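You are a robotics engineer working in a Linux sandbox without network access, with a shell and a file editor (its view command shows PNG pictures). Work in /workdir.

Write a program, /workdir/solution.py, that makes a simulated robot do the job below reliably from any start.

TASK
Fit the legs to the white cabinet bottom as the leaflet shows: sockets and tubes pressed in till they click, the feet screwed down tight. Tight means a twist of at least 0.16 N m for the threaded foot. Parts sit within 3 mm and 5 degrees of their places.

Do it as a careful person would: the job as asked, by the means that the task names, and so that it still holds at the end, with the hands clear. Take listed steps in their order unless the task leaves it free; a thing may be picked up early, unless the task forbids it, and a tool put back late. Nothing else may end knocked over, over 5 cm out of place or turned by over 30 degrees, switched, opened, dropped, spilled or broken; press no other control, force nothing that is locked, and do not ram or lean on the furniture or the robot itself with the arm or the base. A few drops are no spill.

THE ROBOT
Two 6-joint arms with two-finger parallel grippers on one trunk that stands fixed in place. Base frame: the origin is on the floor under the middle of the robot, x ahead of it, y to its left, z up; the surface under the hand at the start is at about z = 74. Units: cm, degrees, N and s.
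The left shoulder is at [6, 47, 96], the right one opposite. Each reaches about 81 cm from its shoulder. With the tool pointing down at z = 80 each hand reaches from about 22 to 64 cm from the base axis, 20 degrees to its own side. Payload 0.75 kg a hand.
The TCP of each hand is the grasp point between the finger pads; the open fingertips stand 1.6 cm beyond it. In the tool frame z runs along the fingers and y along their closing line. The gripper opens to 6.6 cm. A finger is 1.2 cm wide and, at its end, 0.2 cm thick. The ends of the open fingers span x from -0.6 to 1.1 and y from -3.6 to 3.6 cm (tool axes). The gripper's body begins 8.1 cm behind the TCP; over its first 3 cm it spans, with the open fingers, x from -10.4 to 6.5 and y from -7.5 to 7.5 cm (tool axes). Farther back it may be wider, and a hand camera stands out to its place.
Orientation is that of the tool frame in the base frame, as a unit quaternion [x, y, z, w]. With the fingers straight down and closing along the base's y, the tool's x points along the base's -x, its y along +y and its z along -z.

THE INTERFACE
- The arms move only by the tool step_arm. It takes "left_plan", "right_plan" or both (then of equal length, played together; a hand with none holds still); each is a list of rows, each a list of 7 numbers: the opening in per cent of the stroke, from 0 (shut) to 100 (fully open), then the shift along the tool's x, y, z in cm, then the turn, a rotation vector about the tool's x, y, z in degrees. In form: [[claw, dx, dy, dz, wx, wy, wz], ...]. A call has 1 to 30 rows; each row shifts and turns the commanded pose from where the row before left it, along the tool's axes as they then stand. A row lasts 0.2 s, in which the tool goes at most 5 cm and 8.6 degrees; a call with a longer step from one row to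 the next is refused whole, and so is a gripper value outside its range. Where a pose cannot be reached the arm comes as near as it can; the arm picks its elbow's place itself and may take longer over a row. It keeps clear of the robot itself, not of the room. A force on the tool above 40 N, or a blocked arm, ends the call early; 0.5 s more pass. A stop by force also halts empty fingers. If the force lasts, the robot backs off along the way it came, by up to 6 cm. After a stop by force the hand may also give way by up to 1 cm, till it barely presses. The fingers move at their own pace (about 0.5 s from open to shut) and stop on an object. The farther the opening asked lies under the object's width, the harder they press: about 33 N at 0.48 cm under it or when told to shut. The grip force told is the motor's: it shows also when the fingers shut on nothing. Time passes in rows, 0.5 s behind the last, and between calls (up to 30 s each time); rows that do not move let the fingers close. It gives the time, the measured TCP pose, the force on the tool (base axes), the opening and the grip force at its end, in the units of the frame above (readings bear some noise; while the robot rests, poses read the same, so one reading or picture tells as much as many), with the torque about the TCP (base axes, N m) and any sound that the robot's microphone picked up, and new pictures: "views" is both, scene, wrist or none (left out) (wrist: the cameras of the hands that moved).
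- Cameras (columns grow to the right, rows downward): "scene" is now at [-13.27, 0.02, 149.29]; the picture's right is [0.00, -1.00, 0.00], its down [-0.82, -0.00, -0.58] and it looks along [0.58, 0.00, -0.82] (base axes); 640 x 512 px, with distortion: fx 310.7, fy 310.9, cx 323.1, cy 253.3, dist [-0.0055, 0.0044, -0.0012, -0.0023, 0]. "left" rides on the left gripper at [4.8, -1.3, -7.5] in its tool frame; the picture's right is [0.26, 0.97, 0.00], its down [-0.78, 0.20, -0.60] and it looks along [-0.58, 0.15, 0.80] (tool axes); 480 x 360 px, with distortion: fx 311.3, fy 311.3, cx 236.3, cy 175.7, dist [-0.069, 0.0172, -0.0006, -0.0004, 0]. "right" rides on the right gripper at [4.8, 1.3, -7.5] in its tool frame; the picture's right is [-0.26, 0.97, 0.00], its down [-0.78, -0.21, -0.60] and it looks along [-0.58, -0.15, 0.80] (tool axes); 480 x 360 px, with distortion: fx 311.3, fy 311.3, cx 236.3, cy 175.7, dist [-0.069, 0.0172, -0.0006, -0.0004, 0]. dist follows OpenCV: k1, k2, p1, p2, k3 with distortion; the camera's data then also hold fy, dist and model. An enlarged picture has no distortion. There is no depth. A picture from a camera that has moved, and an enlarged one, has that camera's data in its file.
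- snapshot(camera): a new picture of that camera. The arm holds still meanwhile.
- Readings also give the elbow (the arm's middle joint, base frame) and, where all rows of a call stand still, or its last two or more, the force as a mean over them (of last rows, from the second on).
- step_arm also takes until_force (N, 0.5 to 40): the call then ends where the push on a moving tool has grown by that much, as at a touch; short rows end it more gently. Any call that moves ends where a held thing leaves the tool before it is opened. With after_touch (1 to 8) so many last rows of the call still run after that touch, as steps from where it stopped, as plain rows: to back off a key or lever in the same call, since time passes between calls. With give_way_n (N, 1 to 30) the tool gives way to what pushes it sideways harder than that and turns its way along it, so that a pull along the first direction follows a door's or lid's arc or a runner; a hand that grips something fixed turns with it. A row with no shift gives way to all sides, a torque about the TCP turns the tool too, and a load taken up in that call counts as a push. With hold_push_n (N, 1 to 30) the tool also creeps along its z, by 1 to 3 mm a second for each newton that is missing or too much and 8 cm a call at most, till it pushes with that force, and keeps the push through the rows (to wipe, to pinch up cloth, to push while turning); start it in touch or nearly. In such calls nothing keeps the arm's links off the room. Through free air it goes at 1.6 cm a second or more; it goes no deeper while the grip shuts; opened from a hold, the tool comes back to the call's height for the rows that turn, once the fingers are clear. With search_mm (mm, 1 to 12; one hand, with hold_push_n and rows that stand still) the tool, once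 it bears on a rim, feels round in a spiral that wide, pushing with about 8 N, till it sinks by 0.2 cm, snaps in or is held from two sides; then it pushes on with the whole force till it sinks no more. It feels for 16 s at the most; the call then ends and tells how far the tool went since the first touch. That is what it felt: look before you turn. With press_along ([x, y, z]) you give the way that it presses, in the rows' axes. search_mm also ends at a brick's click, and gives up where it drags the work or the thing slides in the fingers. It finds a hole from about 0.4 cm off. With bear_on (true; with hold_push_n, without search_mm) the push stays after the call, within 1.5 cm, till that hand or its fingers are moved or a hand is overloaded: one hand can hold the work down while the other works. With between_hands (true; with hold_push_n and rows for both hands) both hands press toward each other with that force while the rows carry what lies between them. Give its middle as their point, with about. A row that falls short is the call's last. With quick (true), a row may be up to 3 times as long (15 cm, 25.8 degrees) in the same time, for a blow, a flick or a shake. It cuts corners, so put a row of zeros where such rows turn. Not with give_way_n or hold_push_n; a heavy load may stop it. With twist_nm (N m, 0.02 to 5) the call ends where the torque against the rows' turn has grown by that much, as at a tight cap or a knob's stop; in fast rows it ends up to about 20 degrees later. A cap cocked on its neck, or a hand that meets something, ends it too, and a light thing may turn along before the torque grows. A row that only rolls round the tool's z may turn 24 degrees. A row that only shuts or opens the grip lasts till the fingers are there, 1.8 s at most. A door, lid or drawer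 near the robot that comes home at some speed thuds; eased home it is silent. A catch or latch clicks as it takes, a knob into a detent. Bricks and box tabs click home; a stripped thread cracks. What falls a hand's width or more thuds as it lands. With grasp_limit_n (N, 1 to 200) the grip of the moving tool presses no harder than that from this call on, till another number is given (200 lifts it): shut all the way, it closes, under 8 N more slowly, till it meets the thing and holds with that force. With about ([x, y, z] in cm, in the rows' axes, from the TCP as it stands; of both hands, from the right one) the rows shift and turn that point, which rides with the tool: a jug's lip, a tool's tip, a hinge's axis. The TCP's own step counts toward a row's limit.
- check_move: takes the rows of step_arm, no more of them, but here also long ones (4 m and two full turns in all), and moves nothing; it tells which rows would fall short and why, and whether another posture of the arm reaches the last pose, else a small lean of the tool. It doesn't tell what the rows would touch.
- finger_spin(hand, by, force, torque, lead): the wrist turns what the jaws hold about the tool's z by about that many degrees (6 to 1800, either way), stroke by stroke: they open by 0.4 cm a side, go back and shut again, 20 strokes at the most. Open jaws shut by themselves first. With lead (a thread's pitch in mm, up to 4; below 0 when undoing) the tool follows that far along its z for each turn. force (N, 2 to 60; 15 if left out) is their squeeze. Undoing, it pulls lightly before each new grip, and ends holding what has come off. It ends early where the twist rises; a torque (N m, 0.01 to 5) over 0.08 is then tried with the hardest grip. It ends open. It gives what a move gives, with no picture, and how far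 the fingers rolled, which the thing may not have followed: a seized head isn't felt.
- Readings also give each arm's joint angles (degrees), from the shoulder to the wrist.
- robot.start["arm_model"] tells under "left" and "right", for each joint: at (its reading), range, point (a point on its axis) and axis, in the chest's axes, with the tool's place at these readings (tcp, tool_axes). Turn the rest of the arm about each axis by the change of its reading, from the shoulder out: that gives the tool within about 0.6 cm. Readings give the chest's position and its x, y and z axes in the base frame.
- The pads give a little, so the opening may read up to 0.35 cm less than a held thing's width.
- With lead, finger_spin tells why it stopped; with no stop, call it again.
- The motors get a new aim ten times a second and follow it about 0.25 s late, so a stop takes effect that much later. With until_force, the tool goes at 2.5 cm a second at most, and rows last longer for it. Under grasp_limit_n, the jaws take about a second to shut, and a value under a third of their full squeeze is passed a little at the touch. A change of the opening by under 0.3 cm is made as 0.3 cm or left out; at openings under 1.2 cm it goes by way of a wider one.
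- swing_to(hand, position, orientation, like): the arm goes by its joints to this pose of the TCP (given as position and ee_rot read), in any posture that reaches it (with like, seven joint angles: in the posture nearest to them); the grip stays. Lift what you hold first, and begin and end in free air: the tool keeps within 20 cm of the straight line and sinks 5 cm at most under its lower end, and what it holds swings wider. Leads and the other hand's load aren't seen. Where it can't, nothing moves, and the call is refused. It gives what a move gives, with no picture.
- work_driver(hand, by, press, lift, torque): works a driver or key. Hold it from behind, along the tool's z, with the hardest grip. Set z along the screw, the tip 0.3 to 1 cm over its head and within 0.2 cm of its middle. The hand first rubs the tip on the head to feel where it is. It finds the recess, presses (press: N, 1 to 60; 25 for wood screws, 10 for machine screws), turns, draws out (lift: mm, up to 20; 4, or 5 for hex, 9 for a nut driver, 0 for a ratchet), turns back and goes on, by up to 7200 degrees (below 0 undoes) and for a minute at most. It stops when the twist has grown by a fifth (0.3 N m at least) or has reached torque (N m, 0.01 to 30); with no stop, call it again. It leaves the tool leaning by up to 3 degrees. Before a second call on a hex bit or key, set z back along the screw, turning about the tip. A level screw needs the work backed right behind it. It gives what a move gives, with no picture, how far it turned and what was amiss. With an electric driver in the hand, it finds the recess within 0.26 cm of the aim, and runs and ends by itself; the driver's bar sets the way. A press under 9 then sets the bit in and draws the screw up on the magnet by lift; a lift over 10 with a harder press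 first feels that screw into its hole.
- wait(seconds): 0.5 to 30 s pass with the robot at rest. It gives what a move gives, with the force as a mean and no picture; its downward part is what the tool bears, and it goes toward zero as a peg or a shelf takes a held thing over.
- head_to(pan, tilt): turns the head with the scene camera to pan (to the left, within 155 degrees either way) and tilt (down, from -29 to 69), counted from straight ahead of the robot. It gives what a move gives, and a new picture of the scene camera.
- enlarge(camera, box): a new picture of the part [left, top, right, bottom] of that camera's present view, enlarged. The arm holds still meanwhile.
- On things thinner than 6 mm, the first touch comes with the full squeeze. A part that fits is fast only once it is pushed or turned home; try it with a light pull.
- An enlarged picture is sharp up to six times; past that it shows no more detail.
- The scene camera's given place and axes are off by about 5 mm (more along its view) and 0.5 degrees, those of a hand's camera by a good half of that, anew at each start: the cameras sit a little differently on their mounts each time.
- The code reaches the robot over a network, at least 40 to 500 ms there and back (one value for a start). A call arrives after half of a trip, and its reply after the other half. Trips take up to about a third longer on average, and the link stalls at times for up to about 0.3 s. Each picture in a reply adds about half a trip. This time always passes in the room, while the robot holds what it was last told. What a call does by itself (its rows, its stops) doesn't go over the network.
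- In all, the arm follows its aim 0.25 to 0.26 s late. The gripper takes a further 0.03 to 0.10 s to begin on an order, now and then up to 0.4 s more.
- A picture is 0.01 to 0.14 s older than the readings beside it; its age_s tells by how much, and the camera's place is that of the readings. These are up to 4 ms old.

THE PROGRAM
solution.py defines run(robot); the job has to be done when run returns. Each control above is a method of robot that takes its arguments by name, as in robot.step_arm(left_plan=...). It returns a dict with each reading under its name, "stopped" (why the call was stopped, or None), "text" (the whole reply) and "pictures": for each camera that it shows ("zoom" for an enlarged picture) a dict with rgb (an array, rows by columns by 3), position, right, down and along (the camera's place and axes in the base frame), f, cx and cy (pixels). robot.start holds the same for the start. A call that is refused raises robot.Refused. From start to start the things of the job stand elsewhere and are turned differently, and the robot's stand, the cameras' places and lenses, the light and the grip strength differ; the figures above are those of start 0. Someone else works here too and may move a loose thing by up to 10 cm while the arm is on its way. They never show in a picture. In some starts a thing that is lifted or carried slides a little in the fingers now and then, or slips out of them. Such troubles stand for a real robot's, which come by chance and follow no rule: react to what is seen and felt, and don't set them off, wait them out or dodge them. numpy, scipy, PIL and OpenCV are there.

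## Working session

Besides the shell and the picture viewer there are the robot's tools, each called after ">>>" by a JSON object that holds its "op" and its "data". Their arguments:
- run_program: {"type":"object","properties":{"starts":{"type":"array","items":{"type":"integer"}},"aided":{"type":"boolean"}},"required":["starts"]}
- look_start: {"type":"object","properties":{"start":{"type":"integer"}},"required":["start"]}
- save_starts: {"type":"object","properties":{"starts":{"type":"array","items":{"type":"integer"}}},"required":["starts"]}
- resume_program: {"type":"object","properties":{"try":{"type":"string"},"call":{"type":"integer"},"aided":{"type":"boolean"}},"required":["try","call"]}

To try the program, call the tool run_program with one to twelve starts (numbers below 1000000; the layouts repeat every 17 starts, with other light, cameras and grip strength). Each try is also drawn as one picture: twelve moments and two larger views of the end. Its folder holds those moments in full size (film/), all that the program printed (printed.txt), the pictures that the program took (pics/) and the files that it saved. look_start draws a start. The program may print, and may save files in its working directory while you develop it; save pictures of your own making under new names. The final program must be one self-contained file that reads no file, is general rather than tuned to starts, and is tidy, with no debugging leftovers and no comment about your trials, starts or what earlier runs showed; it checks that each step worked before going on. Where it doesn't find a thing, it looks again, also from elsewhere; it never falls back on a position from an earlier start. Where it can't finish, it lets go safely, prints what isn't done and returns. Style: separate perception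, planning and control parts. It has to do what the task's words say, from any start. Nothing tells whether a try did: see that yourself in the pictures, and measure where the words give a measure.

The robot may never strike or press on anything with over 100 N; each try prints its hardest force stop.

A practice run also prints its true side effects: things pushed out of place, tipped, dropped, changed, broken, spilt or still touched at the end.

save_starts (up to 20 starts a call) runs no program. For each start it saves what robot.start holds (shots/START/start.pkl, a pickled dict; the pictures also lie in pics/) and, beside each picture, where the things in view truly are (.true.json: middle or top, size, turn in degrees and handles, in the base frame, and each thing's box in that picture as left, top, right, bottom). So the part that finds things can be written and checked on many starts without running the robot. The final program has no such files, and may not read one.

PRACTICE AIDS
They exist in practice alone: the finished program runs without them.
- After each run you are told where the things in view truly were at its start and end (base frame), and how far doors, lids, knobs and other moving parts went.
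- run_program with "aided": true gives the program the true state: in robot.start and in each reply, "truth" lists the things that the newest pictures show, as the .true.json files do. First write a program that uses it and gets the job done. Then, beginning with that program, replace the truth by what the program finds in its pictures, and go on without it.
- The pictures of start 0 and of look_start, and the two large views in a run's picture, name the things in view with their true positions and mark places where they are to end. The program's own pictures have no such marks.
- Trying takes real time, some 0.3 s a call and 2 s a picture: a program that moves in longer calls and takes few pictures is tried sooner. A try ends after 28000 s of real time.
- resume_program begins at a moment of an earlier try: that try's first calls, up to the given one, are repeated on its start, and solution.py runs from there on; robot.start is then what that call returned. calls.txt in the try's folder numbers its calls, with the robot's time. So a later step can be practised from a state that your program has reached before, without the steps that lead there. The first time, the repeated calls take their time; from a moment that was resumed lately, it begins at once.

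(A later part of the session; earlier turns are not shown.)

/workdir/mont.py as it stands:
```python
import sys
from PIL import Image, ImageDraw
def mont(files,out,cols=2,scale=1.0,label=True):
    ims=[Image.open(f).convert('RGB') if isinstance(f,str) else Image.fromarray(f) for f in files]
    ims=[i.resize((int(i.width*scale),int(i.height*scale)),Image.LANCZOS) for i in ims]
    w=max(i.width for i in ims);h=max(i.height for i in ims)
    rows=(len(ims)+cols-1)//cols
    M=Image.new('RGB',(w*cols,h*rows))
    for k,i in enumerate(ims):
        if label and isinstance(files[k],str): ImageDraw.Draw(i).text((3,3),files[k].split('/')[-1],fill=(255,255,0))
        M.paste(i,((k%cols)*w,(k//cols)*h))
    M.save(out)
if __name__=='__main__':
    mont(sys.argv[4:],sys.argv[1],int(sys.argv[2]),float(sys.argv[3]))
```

```bash
cd /workdir && cat src/00_base.py src/15_things.py src/17_hand.py
```

```text
import itertools
from collections import Counter, defaultdict
from dataclasses import dataclass, field, replace
from functools import cache, cached_property

import cv2
import numpy as np
from scipy.ndimage import gaussian_filter1d
from scipy.optimize import least_squares
from scipy.spatial import ConvexHull
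from scipy.spatial.transform import Rotation

# ======================================================================================
# Geometry
# ======================================================================================

UP = np.array([0.0, 0.0, 1.0])


def unit(v):
    v = np.asarray(v, float)
    return v / np.maximum(np.linalg.norm(v, axis=-1, keepdims=True), 1e-12)


def pose(R=None, p=None):
    T = np.eye(4)
    if R is not None:
        T[:3, :3] = R
    if p is not None:
        T[:3, 3] = p
    return T


def shift(x, y=None, z=None):
    return pose(p=x if y is None else (x, y, z))


def turn(axis, degrees):
    """Rotation(s) about the x, y or z axis as 4 x 4 matrices."""
    a = np.radians(np.asarray(degrees, float))
    i, j = {"x": (1, 2), "y": (2, 0), "z": (0, 1)}[axis]
    T = np.broadcast_to(np.eye(4), a.shape + (4, 4)).copy()
    T[..., i, i] = T[..., j, j] = np.cos(a)
    T[..., j, i], T[..., i, j] = np.sin(a), -np.sin(a)
    return T


def inverse(T):
    out = np.zeros_like(T)
    out[..., :3, :3] = np.swapaxes(T[..., :3, :3], -1, -2)
    out[..., :3, 3] = -np.einsum("...ij,...j->...i", out[..., :3, :3], T[..., :3, 3])
    out[..., 3, 3] = 1
    return out


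def apply(T, points):
    points = np.asarray(points, float)
    if T.ndim == 2:
        return points @ T[:3, :3].T + T[:3, 3]
    return points @ np.swapaxes(T[..., :3, :3], -1, -2) + T[..., None, :3, 3]


def spin(rotvec):
    """Rotation matrix of a rotation vector in degrees."""
    return cv2.Rodrigues(np.radians(np.asarray(rotvec, float)))[0]


def rotvec_of(R):
    return Rotation.from_matrix(R[..., :3, :3]).as_rotvec(degrees=True)


def nudge(T, d):
    """T shifted by d[:3] and turned about its own origin by d[3:], both in the outer axes."""
    return pose(spin(d[3:6]) @ T[:3, :3], T[:3, 3] + d[:3])


def offset(A, B):
    """The nudge that takes A to B."""
    return np.r_[B[:3, 3] - A[:3, 3], rotvec_of(B[:3, :3] @ A[:3, :3].T)]


def turning(A, B):
    """The angle between the axes of two poses."""
    return np.degrees(np.arccos(((np.sum(A[..., :3, :3] * B[..., :3, :3], (-1, -2)) - 1) / 2).clip(-1, 1)))


def angle(a, b):
    return np.degrees(np.arccos(np.clip(np.sum(unit(a) * unit(b), axis=-1), -1, 1)))


def wrap(degrees, period=360.0):
    return (degrees + period / 2) % period - period / 2


def heading(v):
    return np.degrees(np.arctan2(v[..., 1], v[..., 0]))


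def length(v):
    return np.linalg.norm(v, axis=-1)


def excess(x, limit, scale):
    return (np.maximum(x - limit, 0) / scale) ** 2


class Kinematics:
    """Closed-form kinematics of one arm, with the link sizes that the robot reports."""

    def __init__(self, model, chest):
        six = [0, 1, 3, 4, 5, 6]
        points, at = np.array(model["point"])[six], np.array(model["at"])[six]
        self.side = float(np.sign(model["axis"][0][2]))
        self.shoulder = points[1] + chest
        self.upper = length(points[2] - points[1])
        self.fore = length(points[4] - points[2])
        self.hand = length(np.array(model["tcp"]) - points[4])
        upper = points[2] - points[1]
        outward = upper[0] * np.cos(np.radians(at[0])) + upper[1] * np.sin(np.radians(self.side * at[0]))
        self.crook = np.degrees(np.arctan2(outward, upper[2])) - at[1]
        self.low, self.high = np.array(model["range"])[six].T

    def frames(self, q):
        """Frames after each joint, and last the tool's."""
        q = np.moveaxis(np.asarray(q, float), -1, 0)
        waist = shift(self.shoulder) @ turn("z", self.side * q[0])
        upper = waist @ turn("y", q[1] + self.crook)
        fore = upper @ shift(0, 0, self.upper) @ turn("y", q[2] - self.crook)
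        roll = fore @ turn("z", self.side * q[3])
        wrist = roll @ shift(0, 0, self.fore) @ turn("y", q[4])
        hand = wrist @ turn("z", self.side * q[5])
        return waist, upper, fore, roll, wrist, hand, hand @ shift(0, 0, self.hand)

    def tool(self, q):
        return self.frames(q)[-1]

    def axes(self, q):
        frames = self.frames(q)
        signs = (self.side, 1, 1, self.side, 1, self.side)
        axes = np.array([s * F[:3, k] for F, k, s in zip(frames, (2, 1, 1, 2, 1, 2), signs)])
        return axes, np.array([F[:3, 3] for F in frames[:6]]), frames

    def jacobian(self, q, point=None):
        """Shift (cm) of the point and turn (radians) of the tool for a radian of each joint."""
        axes, origins, frames = self.axes(q)
        point = frames[-1][:3, 3] if point is None else point
        return np.vstack([np.cross(axes, point - origins).T, axes.T])

    def joints(self, T):
        """Elbow-up joint angles for tool poses; not a number where they are out of reach."""
        wrist = T[..., :3, 3] - self.hand * T[..., :3, 2] - self.shoulder
        out, span = length(wrist[..., :2]), length(wrist)
        with np.errstate(invalid="ignore"):
            bend = np.arccos((span ** 2 - self.upper ** 2 - self.fore ** 2) / (2 * self.upper * self.fore))
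        lean = np.arctan2(out, wrist[..., 2]) - np.arctan2(self.fore * np.sin(bend),
                                                           self.upper + self.fore * np.cos(bend))
        yaw = heading(wrist)
        M = inverse(turn("z", yaw) @ turn("y", np.degrees(lean + bend))) @ T
        q = [self.side * yaw, np.degrees(lean) - self.crook, np.degrees(bend) + self.crook,
             self.side * np.degrees(np.arctan2(M[..., 1, 2], M[..., 0, 2])),
             np.degrees(np.arccos(np.clip(M[..., 2, 2], -1, 1))),
             self.side * np.degrees(np.arctan2(M[..., 2, 1], -M[..., 2, 0]))]
        return np.stack(q, axis=-1)

# ======================================================================================
# The things of the job (cm)
# ======================================================================================

TABLE = 74.0
PANEL_THICKNESS, BOARD_THICKNESS = 1.8, 2.7
SITES = [(x, y) for x in (-9.0, 9.0) for y in (-7.8, 7.8)]
PEG_SPREAD = 2.6

PANEL = slab(14, 12, PANEL_THICKNESS, [(x + s * PEG_SPREAD, y, 0.49) for x, y in SITES for s in (-1, 1)])
BOARD = slab(10, 13, BOARD_THICKNESS, [])


def socket_shape():
    lines = outline(3.32, 2.12, 0.5)
    lines += [((-3.32, y, z), (3.32, y, z)) for y in (-2.3, 2.3) for z in (0.18, 0.32)]
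    lines += [((x, -2.12, z), (x, 2.12, z)) for x in (-3.5, 3.5) for z in (0.18, 0.32)]
    lines += [((s * 2.1, y, 1.5), (s * 3.32, y, 0.5)) for s in (-1, 1) for y in (-0.1, 0.1)]
    plate = Block([(s * x, t * y, z) for s in (-1, 1) for t in (-1, 1)
                   for x, y, z in ((3.32, 2.12, 0), (3.5, 2.3, 0.18), (3.5, 2.3, 0.32), (3.32, 2.12, 0.5))])
    ribs = [Block([(s * x, y, z) for y in (-0.1, 0.1) for x, z in ((2.0, 0.5), (2.0, 1.55), (3.32, 0.5))])
            for s in (-1, 1)]
    pegs = [Round(0.45, -1.2, 0, at=(s * PEG_SPREAD, 0)) for s in (-1, 1)]
    return Shape([Round(2.1, 0.5, 2.7, 1.87, 0.5), plate] + ribs + pegs, lines,
                 [(0, 0, 2.7, 2.1), (0, 0, 2.7, 1.87), (0, 0, 0.5, 2.1)],
                 [(0, 0, 2.1, 0.5, 2.7)] + [(s * PEG_SPREAD, 0, 0.45, -1.1, 0) for s in (-1, 1)])


def tube_shape():
    rings = ((8, 1.71), (8, 1.45), (5.78, 1.42), (2.71, 1.9), (2.5, 1.9), (0.2, 1.71), (0, 1.46))
    return Shape([Round(1.71, 0.2, 8, 1.45, 5.75), Round(1.46, 0, 0.2), Round(1.9, 2.5, 2.71)], [],
                 [(0, 0, z, r) for z, r in rings],
                 [(0, 0, 1.71, 0.2, 2.5), (0, 0, 1.71, 2.71, 8)])


def foot_shape():
    rings = ((1.5, 2.37), (1.35, 2.5), (0.14, 2.5), (0, 2.36), (0, 1.36), (-1.5, 1.18))
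    return Shape([Round(2.5, 0.14, 1.35), Round(2.36, 0, 1.5), Round(1.36, -1.3, 0), Round(1.18, -1.5, 0)], [],
                 [(0, 0, z, r) for z, r in rings], [(0, 0, 2.5, 0.14, 1.35), (0, 0, 1.36, -1.3, 0)])


@dataclass(eq=False)
class Kind:
    """A kind of part. Its z is its axis, pointing up when it is fitted; its first solid is where it is held."""
    name: str
    shape: Shape
    tones: tuple        # its least and greatest brightness, as against the table's
    rests: list         # the ways it can lie, as turns about its x and its y
    holds: tuple        # heights on its axis at which it can be pinched
    seat: float         # its height over the panel when fitted
    sunk: float         # how deep its origin stands in its hole in a board
    entry: float        # its height over its seat as it begins to go in
    play: float         # its height over its seat when it lies in its place but is not yet fast
    lying: float        # its tilt when it lies on its side
    slant: float        # the most that the hand may lean while putting it in
    round: bool = True
    oblique: float = 0.0    # how far off its axis a camera has to be to tell its tilt

    @property
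    def width(self):
        return 2 * self.shape.solids[0].radius

    @cached_property
    def middle(self):
        return (self.shape.corners.min(0) + self.shape.corners.max(0)) / 2

    @cached_property
    def inner(self):
        """Points spread through the part."""
        corners = self.shape.corners
        points = np.random.default_rng(0).uniform(corners.min(0), corners.max(0), (600, 3))
        return points[self.shape.distance(points) < 0][:70]

    @cached_property
    def attitudes(self):
        """Its ways of lying, at every heading."""
        found = []
        for about_x, about_y in self.rests:
            span = 360 if about_x % 180 or about_y else 15 if self.round else 180
            found += [turn("z", yaw) @ turn("x", about_x) @ turn("y", about_y) for yaw in range(0, span, 15)]
        return found

    def at(self, middle, attitude):
        return Thing(self.shape, shift(middle) @ pose(attitude[:3, :3]) @ shift(-self.middle), self)


SOCKET = Kind("socket", socket_shape(), (0.0, 0.7),
              [(0, 0), (0, 15), (15, 0), (31, 0), (60, 0), (94, 0), (180, 0), (0, 70), (0, 118)],
              (1.8, 2.5), seat=0.0, sunk=0.0, entry=1.2, play=0.2, lying=94, slant=36, round=False)
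TUBE = Kind("tube", tube_shape(), (0.2, 2.0), [(0, 0), (92, 0), (180, 0)],
            (6.3, 7.2, 4.4), seat=0.5, sunk=1.8, entry=2.2, play=0.1, lying=92, slant=52)
FOOT = Kind("foot", foot_shape(), (0.0, 1.3), [(0, 0), (22, 0), (51, 0), (90, 0), (180, 0)],
            (0.85, 1.25), seat=8.5, sunk=0.0, entry=1.5, play=1.2, lying=51, slant=48, oblique=25)
KINDS = (SOCKET, TUBE, FOOT)


@dataclass(eq=False)
class Thing:
    shape: Shape
    pose: np.ndarray
    kind: Kind = None

    @property
    def middle(self):
        return apply(self.pose, self.kind.middle) if self.kind else self.pose[:3, 3]

    @cached_property
    def corners(self):
        return apply(self.pose, self.shape.corners)

    @property
    def tilt(self):
        return angle(self.pose[:3, 2], UP)

    def moved(self, d):
        """The thing nudged about its middle."""
        about = shift(self.middle)
        return Thing(self.shape, nudge(about, d) @ inverse(about) @ self.pose, self.kind)

    def toward(self, goal, share):
        """The slab slid this share of the way to that pose."""
        return self.moved(share * offset(self.pose, goal) * (1, 1, 0, 0, 0, 1))

    def apart(self, goal):
        """The longest way that a corner of it has to go to that pose."""
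        return length(apply(goal, self.shape.corners) - self.corners).max()

    def flipped(self):
        """The part the other way up, with its body where it was."""
        body = self.shape.solids[0]
        return part(self.kind, self.pose @ shift(0, 0, body.low + body.high) @ turn("x", 180))

    def covers(self, point, margin=0.0):
        """Whether the point lies over this slab."""
        return np.all(np.abs(apply(inverse(self.pose), point)[..., :2]) < self.shape.corners.max(0)[:2] + margin, -1)

    def distance(self, points):
        return self.shape.distance(apply(inverse(self.pose), points))


def part(kind, T):
    return Thing(kind.shape, T, kind)


@dataclass
class Table:
    edges: list

    def inside(self, points):
        """How far these points lie inside the table's edges."""
        return np.min([limit - points @ normal for normal, limit in self.edges], axis=0)


@dataclass
class World:
    """What is known of the table. `legs` holds, for each site on the panel, the parts that are fast there."""
    table: Table
    leaflet: list
    panel: Thing
    boards: list
    home: np.ndarray                    # where the panel belongs
    bench: np.ndarray                   # where it was slid to for the work
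    parts: list = field(default_factory=list)
    legs: dict = field(default_factory=lambda: {site: [] for site in SITES})
    pending: tuple = None               # the site whose next part lies in its place but is not yet fast
    handled: tuple = (0.0, 0.0)         # the site at which the panel was last worked on
    staged: Thing = None                # the part that was last set down for a new grasp

    def panel_seen(self, panel):
        """Takes the panel's new pose. Where someone else has moved it, that is where it belongs."""
        spot = (*self.handled, 0)
        if length(apply(panel.pose, spot) - apply(self.panel.pose, spot)) > 2.5:
            self.home = nudge(self.home, level(offset(self.panel.pose, panel.pose)[[0, 1, 5]]))
        self.panel = panel

    @property
    def slabs(self):
        return [self.panel] + self.boards

    def seat(self, site, kind):
        return self.panel.pose @ shift(*site, kind.seat)

    def in_site(self, thing, site):
        """Whether the part stands in this site, fast or not."""
        miss = (inverse(self.seat(site, thing.kind)) @ thing.pose)[:3, 3]
        return length(miss[:2]) < 0.5 and miss[2] < thing.kind.play + 0.7 and thing.tilt < 8

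    def sites_near(self, thing, within):
        return [site for site in SITES if length((thing.middle - apply(self.panel.pose, (*site, 0)))[:2]) < within]

    def near(self, site, within):
        """The loose parts that lie so near to this site."""
        return [p for p in self.parts if site in self.sites_near(p, within)]

    def next_kind(self, site):
        return KINDS[len(self.legs[site])]

    def fitted(self):
        return [part(kind, self.seat(site, kind)) for site, kinds in self.legs.items() for kind in kinds]

    def placed(self):
        """The pending part, if there is one, as high and as low as it may stand."""
        kinds = [self.next_kind(self.pending)] if self.pending else []
        return [part(k, self.seat(self.pending, k) @ shift(0, 0, z)) for k in kinds for z in (0, k.play)]

    def perched(self):
        """The loose parts that lie on a leg."""
        return [p for p in self.parts if p.corners[:, 2].min() > self.panel.middle[2] + 0.3
                and any(length((p.middle - leg.middle)[:2]) < 3.5 for leg in self.fitted())]

    def things(self, *but):
        return self.slabs + self.leaflet + self.fitted() + self.placed() + [p for p in self.parts if p not in but]

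    def beside(self):
        """The loose parts that do not lie on the panel."""
        return [p for p in self.parts if not self.panel.covers(p.middle)]

    def loose(self, kind):
        return [p for p in self.parts if p.kind is kind]

    def missing(self, kind):
        return sum(kind not in kinds for kinds in self.legs.values())

    def open_sites(self, kind):
        return [site for site, kinds in self.legs.items() if len(kinds) == KINDS.index(kind)]
# ======================================================================================
# The hand (tool frame, cm)
# ======================================================================================

STROKE = 6.6
PINCH = np.array([0.2, 0.0, 0.7])       # where a part's axis is held between the pads
LENS = np.array([4.8, 1.3, -7.5])       # where the camera sits, on one side or the other

# A finger's sections: z, least and greatest x, and how far its two faces lie outside the gap.
FINGER = np.array([(1.55, -0.35, 0.85, 0.0, 0.18), (-1.0, -1.25, 1.35, 0.05, 1.33), (-3.5, -2.15, 1.9, 0.45, 2.45),
                   (-4.8, -2.7, 2.8, 0.6, 2.8), (-7.0, -2.7, 2.8, 0.6, 2.8)])

# Balls that hold the rail, the camera, the motor's housing and the wrist, with room to spare: x, y, z, radius.
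BODY = np.array([(x, y, -8.7, 2.3) for x in (-2.0, 1.4) for y in (-6.2, -3, 0, 3, 6.2)]
                + [(4.9, y, -8.1, 2.1) for y in (-1.3, 1.3)] + [(3.5, 0, -11, 3.2)]
                + [(x, 0, z, 3.2) for x in (-5.5, -9.0) for z in (-11.2, -13)]
                + [(0, 0, z, 4.8) for z in (-13, -16.5, -20)])

# The robot's deck and shoulders (base frame), from which its arms keep away by themselves, with room to spare.
ROBOT = [Thing(Shape([solid]), np.eye(4)) for solid in (
    Block.box((-30, 19), (-80, 80), (0, 86)), Round(13, 0, 102, at=(6, 47)), Round(13, 0, 102, at=(6, -47)))]


def finger_points(gap, side, heights):
    sections = np.array([np.interp(heights, FINGER[::-1, 0], column[::-1]) for column in FINGER.T]).T
    return np.array([(x, side * (gap / 2 + y), z) for z, low, high, inner, outer in sections
                     for x in (low, (low + high) / 2, high) for y in (inner, outer)])


def fingers(gap, tool):
    return [Thing(Shape([Block(finger_points(gap, side, FINGER[:, 0]))]), tool) for side in (-1, 1)]


@cache
def hand_balls(gap):
    points = np.vstack([finger_points(gap, side, (1.55, 0.9, 0.2, -0.7, -1.9, -3.3, -4.8, -6.5)) for side in (-1, 1)])
    return np.vstack([np.c_[points, np.zeros(len(points))], BODY])


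def room(poses, balls, things, floor=TABLE, within=3.0):
    """For each pose, the least distance of the balls that ride on it from the table and the things."""
    points = apply(poses, balls[:, :3]).reshape(-1, 3)
    radii = np.resize(balls[:, 3], len(points))
    gaps = points[:, 2] - floor - radii
    low, high = (points - radii[:, None] - within).T.copy(), (points + radii[:, None] + within).T.copy()
    for thing in things:
        least, most = thing.corners.min(0), thing.corners.max(0)
        near = np.flatnonzero((low[1] < most[1]) & (high[1] > least[1]) & (low[2] < most[2])
                              & (low[0] < most[0]) & (high[0] > least[0]))
        gaps[near] = np.minimum(gaps[near], thing.distance(points[near]) - radii[near])
    return gaps.reshape(poses.shape[:-2] + (len(balls),)).min(-1).clip(max=within)
```

```bash
cd /workdir && ls runs | tail -20; cat tr.py tt.py; sed -n 1,60p dev.py; cat devlog.py build.py
```

```text
024_start24
024_start25
024_start26
024_start28
024_start29
024_start30
025_start17
025_start19
025_start23
025_start24
025_start29
025_start30
025_start32
025_start33
026_start23
027_start23
028_start24
028_start27
028_start29
028_start57
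from dev import *
R=Run(sys.argv[1]); a,b=int(sys.argv[2]),int(sys.argv[3]); name=sys.argv[4] if len(sys.argv)>4 else 'foot'
for i in range(a,b+1):
    n,kw,r=R.L[i]
    h='left' if 'left_plan' in kw else 'right' if 'right_plan' in kw else kw.get('hand')
    rows=kw.get(f'{h}_plan',[])
    s=f"{i} {r.get('time')} {n} {h} rows {len(rows)} claw {rows[0][0] if rows else 0:.0f} { {k:v for k,v in kw.items() if 'plan' not in k and k in('grasp_limit_n','twist_nm')} }"
    if h and 'refused' not in r: s+=f" p {r[h+'_position']} q6 {r[h+'_joint angles'][6]} gap {r[h+'_finger_gap']} gf {r[h+'_finger_force']} F {r[h+'_force']} M {r[h+'_wrist_torque']}"
    print(s, r.get('heard') or '', (r.get('stopped') or '')[:50])
    t=[(t['centre'],t.get('turn')) for t in r.get('truth',[]) if name in t['name'] and 'board' not in t['name']]
    if t and r.get('pictures'): print('      ',t)
from dev import *
R=Run(sys.argv[1]); a,b=int(sys.argv[2]),int(sys.argv[3]); names=sys.argv[4:]
last={}
for i in range(a,b+1):
    n,kw,r=R.L[i]
    if not r.get('pictures'): continue
    out=[]
    for t in r.get('truth',[]):
        if any(k in t['name'] for k in names):
            key=(t['name'],tuple(t['centre']),t.get('yaw'),t.get('tilt'))
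            if key not in last: out.append(f"{t['name'][-12:]} {t['centre']} yaw {t.get('yaw')} tilt {t.get('tilt')}")
            last[key]=1
    if out: print(i,r.get('time'),'; '.join(out))
import glob,json,pickle,os,sys,time
for _f in sorted(glob.glob('/workdir/src/[0-9]*.py')): exec(compile(open(_f).read(),_f,'exec'))
from mont import mont
def say(*a): print(*a)
def trace(*a,**k): pass
np.set_printoptions(precision=2,suppress=True,linewidth=200)
def load(f):
    raw=json.load(open(f.replace('.png','.json'))); raw['rgb']=cv2.imread(f)[...,::-1]
    return Picture.of(raw)
def draw(pic,sights,x,scale=1,gamma=1.0):
    im=np.ascontiguousarray(cv2.resize((255*(pic.rgb/255)**gamma).astype(np.uint8),None,fx=scale,fy=scale,interpolation=cv2.INTER_CUBIC))
    for s in sights:
        _,px,_=s.samples(x); sup=s.support(x)
        for p,w in zip(px,sup):
            cv2.circle(im,tuple(np.round(((p+.5)*scale-.5)*16).astype(int)),int(10*scale**.5),(0,255,0) if w>.4 else (255,0,0),-1,cv2.LINE_AA,4)
    return im
def toolpose(r,h): return pose(Rotation.from_quat(r[h+'_ee_rot']).as_matrix(),r[h+'_position'])
def q6(r,h): return np.array(r[h+'_joint angles'])[[0,1,3,4,5,6]]
def pics_of(run):
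    """log entries with their picture files attached"""
    L=pickle.load(open(run+'/log.pkl','rb'))
    files={c:sorted(glob.glob(f'{run}/pics/*_{c}.png'),key=lambda f:int(os.path.basename(f).split('_')[0])) for c in ('left','right','scene','zoom')}
    for name,kw,r in L:
        for c,p in (r.get('pictures') or {}).items():
            p['file']=files[c].pop(0) if files[c] else None
    return L
def qfine(K,r,h,told=None,mount=None):
    q=q6(r,h).astype(float); T=toolpose(r,h); w=np.r_[[1/.006]*3,[1/.04]*3]
    if told is not None: T=pose((told@inverse(mount))[:3,:3],T[:3,3]); w[3:]=1/.01
    J=K.jacobian(q).copy(); J[:3]*=np.pi/180
    A=np.vstack([J*w[:,None],np.eye(6)/.03]); b=np.r_[offset(K.tool(q),T)*w,np.zeros(6)]
    return q+np.linalg.lstsq(A,b,rcond=None)[0]
def calibs():
    D=pickle.load(open('/workdir/cal1.pkl','rb')); out={}
    for run,(st,rows) in D.items():
        for h in ('left','right'):
            K=Kinematics(st['arm_model'][h],np.array([0,0,96.]))
            rr=[r for r in rows if r['h']==h and r['score']>.55]
            Ms=[inverse(toolpose(r['r'],h))@r['told'] for r in rr]
            M=pose(Rotation.from_matrix([m[:3,:3] for m in Ms]).mean().as_matrix(),np.mean([m[:3,3] for m in Ms],0))
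            C=Calibration(K,M); qs=[qfine(K,r['r'],h,r['told'],M) for r in rr]
            W=[np.linalg.cholesky(np.linalg.inv(np.linalg.inv(r['info'])+np.diag([.02]*3+[.04]*3)**2)).T for r in rr]
            res=lambda x:np.concatenate([w@offset(C.camera(q,x),r['true']) for w,q,r in zip(W,qs,rr)]+[x/C.DOUBT])
            C.x=least_squares(res,C.x,loss='soft_l1').x; out[int(run.split('start')[1]),h]=C
    return out
def all_truth(d):
    n=int(d.split('start')[1]); out={}
    for f in glob.glob(f'/workdir/shots/{n%17}/pics/*.true.json'):
        for t in json.load(open(f))['things']: out[t['name'],tuple(t['centre'])]=t
    for t in pickle.load(open(d+'/log.pkl','rb'))[0][2].get('truth',[]): out[t['name'],tuple(t['centre'])]=t
    return list(out.values())
def mosaic(d): return overhead([load(f) for f in sorted(glob.glob(d+'/pics/*zoom.png'))[:4]])
RUNS=[glob.glob(f'/workdir/runs/01[6789]_start{n}')[0] for n in range(17,51)]
def tiles_of(d): return [load(f) for f in sorted(glob.glob(d+'/pics/*zoom.png'))[:4]]
def first_look(d):
    tiles=tiles_of(d)
    for it in range(2):
        O=Overview(tiles); P=O.panel(); B=O.boards(); e=camera_error(O.picture,[P]+B)
        for t in tiles: t.camera=nudge(t.camera,e)
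    O=Overview(tiles); return O,O.panel(),O.boards(),tiles
class Logged:
    def __init__(s, robot):
        s.r=robot; s.log=[('start',{},s.strip(robot.start))]; s.start=robot.start; s.Refused=robot.Refused
    def strip(s,r):
        d=dict(r)
        if 'pictures' in d: d['pictures']={c:{k:v for k,v in p.items() if k!='rgb'} for c,p in (d['pictures'] or {}).items()}
        return d
    def __getattr__(s,name):
        def f(**kw):
            try: r=getattr(s.r,name)(**kw)
            except s.Refused as e:
                s.log.append((name,kw,{'refused':str(e)})); raise
            s.log.append((name,kw,s.strip(r))); return r
        return f
    def save(s):
        import pickle; pickle.dump(s.log,open('log.pkl','wb'))
"""python3 build.py            : the plain solution.py from src/
python3 build.py dev N [files] : with logging, giving up after N setbacks"""
import glob,sys
parts=[open(f).read() for f in sorted(glob.glob('/workdir/src/[0-9]*.py'))]
text='\n\n\n'.join(p.strip('\n') for p in parts)+'\n'
if len(sys.argv)>1:
    text+=f'\nMAX_SETBACKS={sys.argv[2]}\n'+open('/workdir/devlog.py').read()+'\n'+''.join(open(f).read()+'\n' for f in sys.argv[3:])+open('/workdir/devhead.py').read()
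else:
    text=''.join(l for l in text.splitlines(True) if not l.rstrip().endswith('#DEV'))
open('/workdir/solution.py','w').write(text)
```

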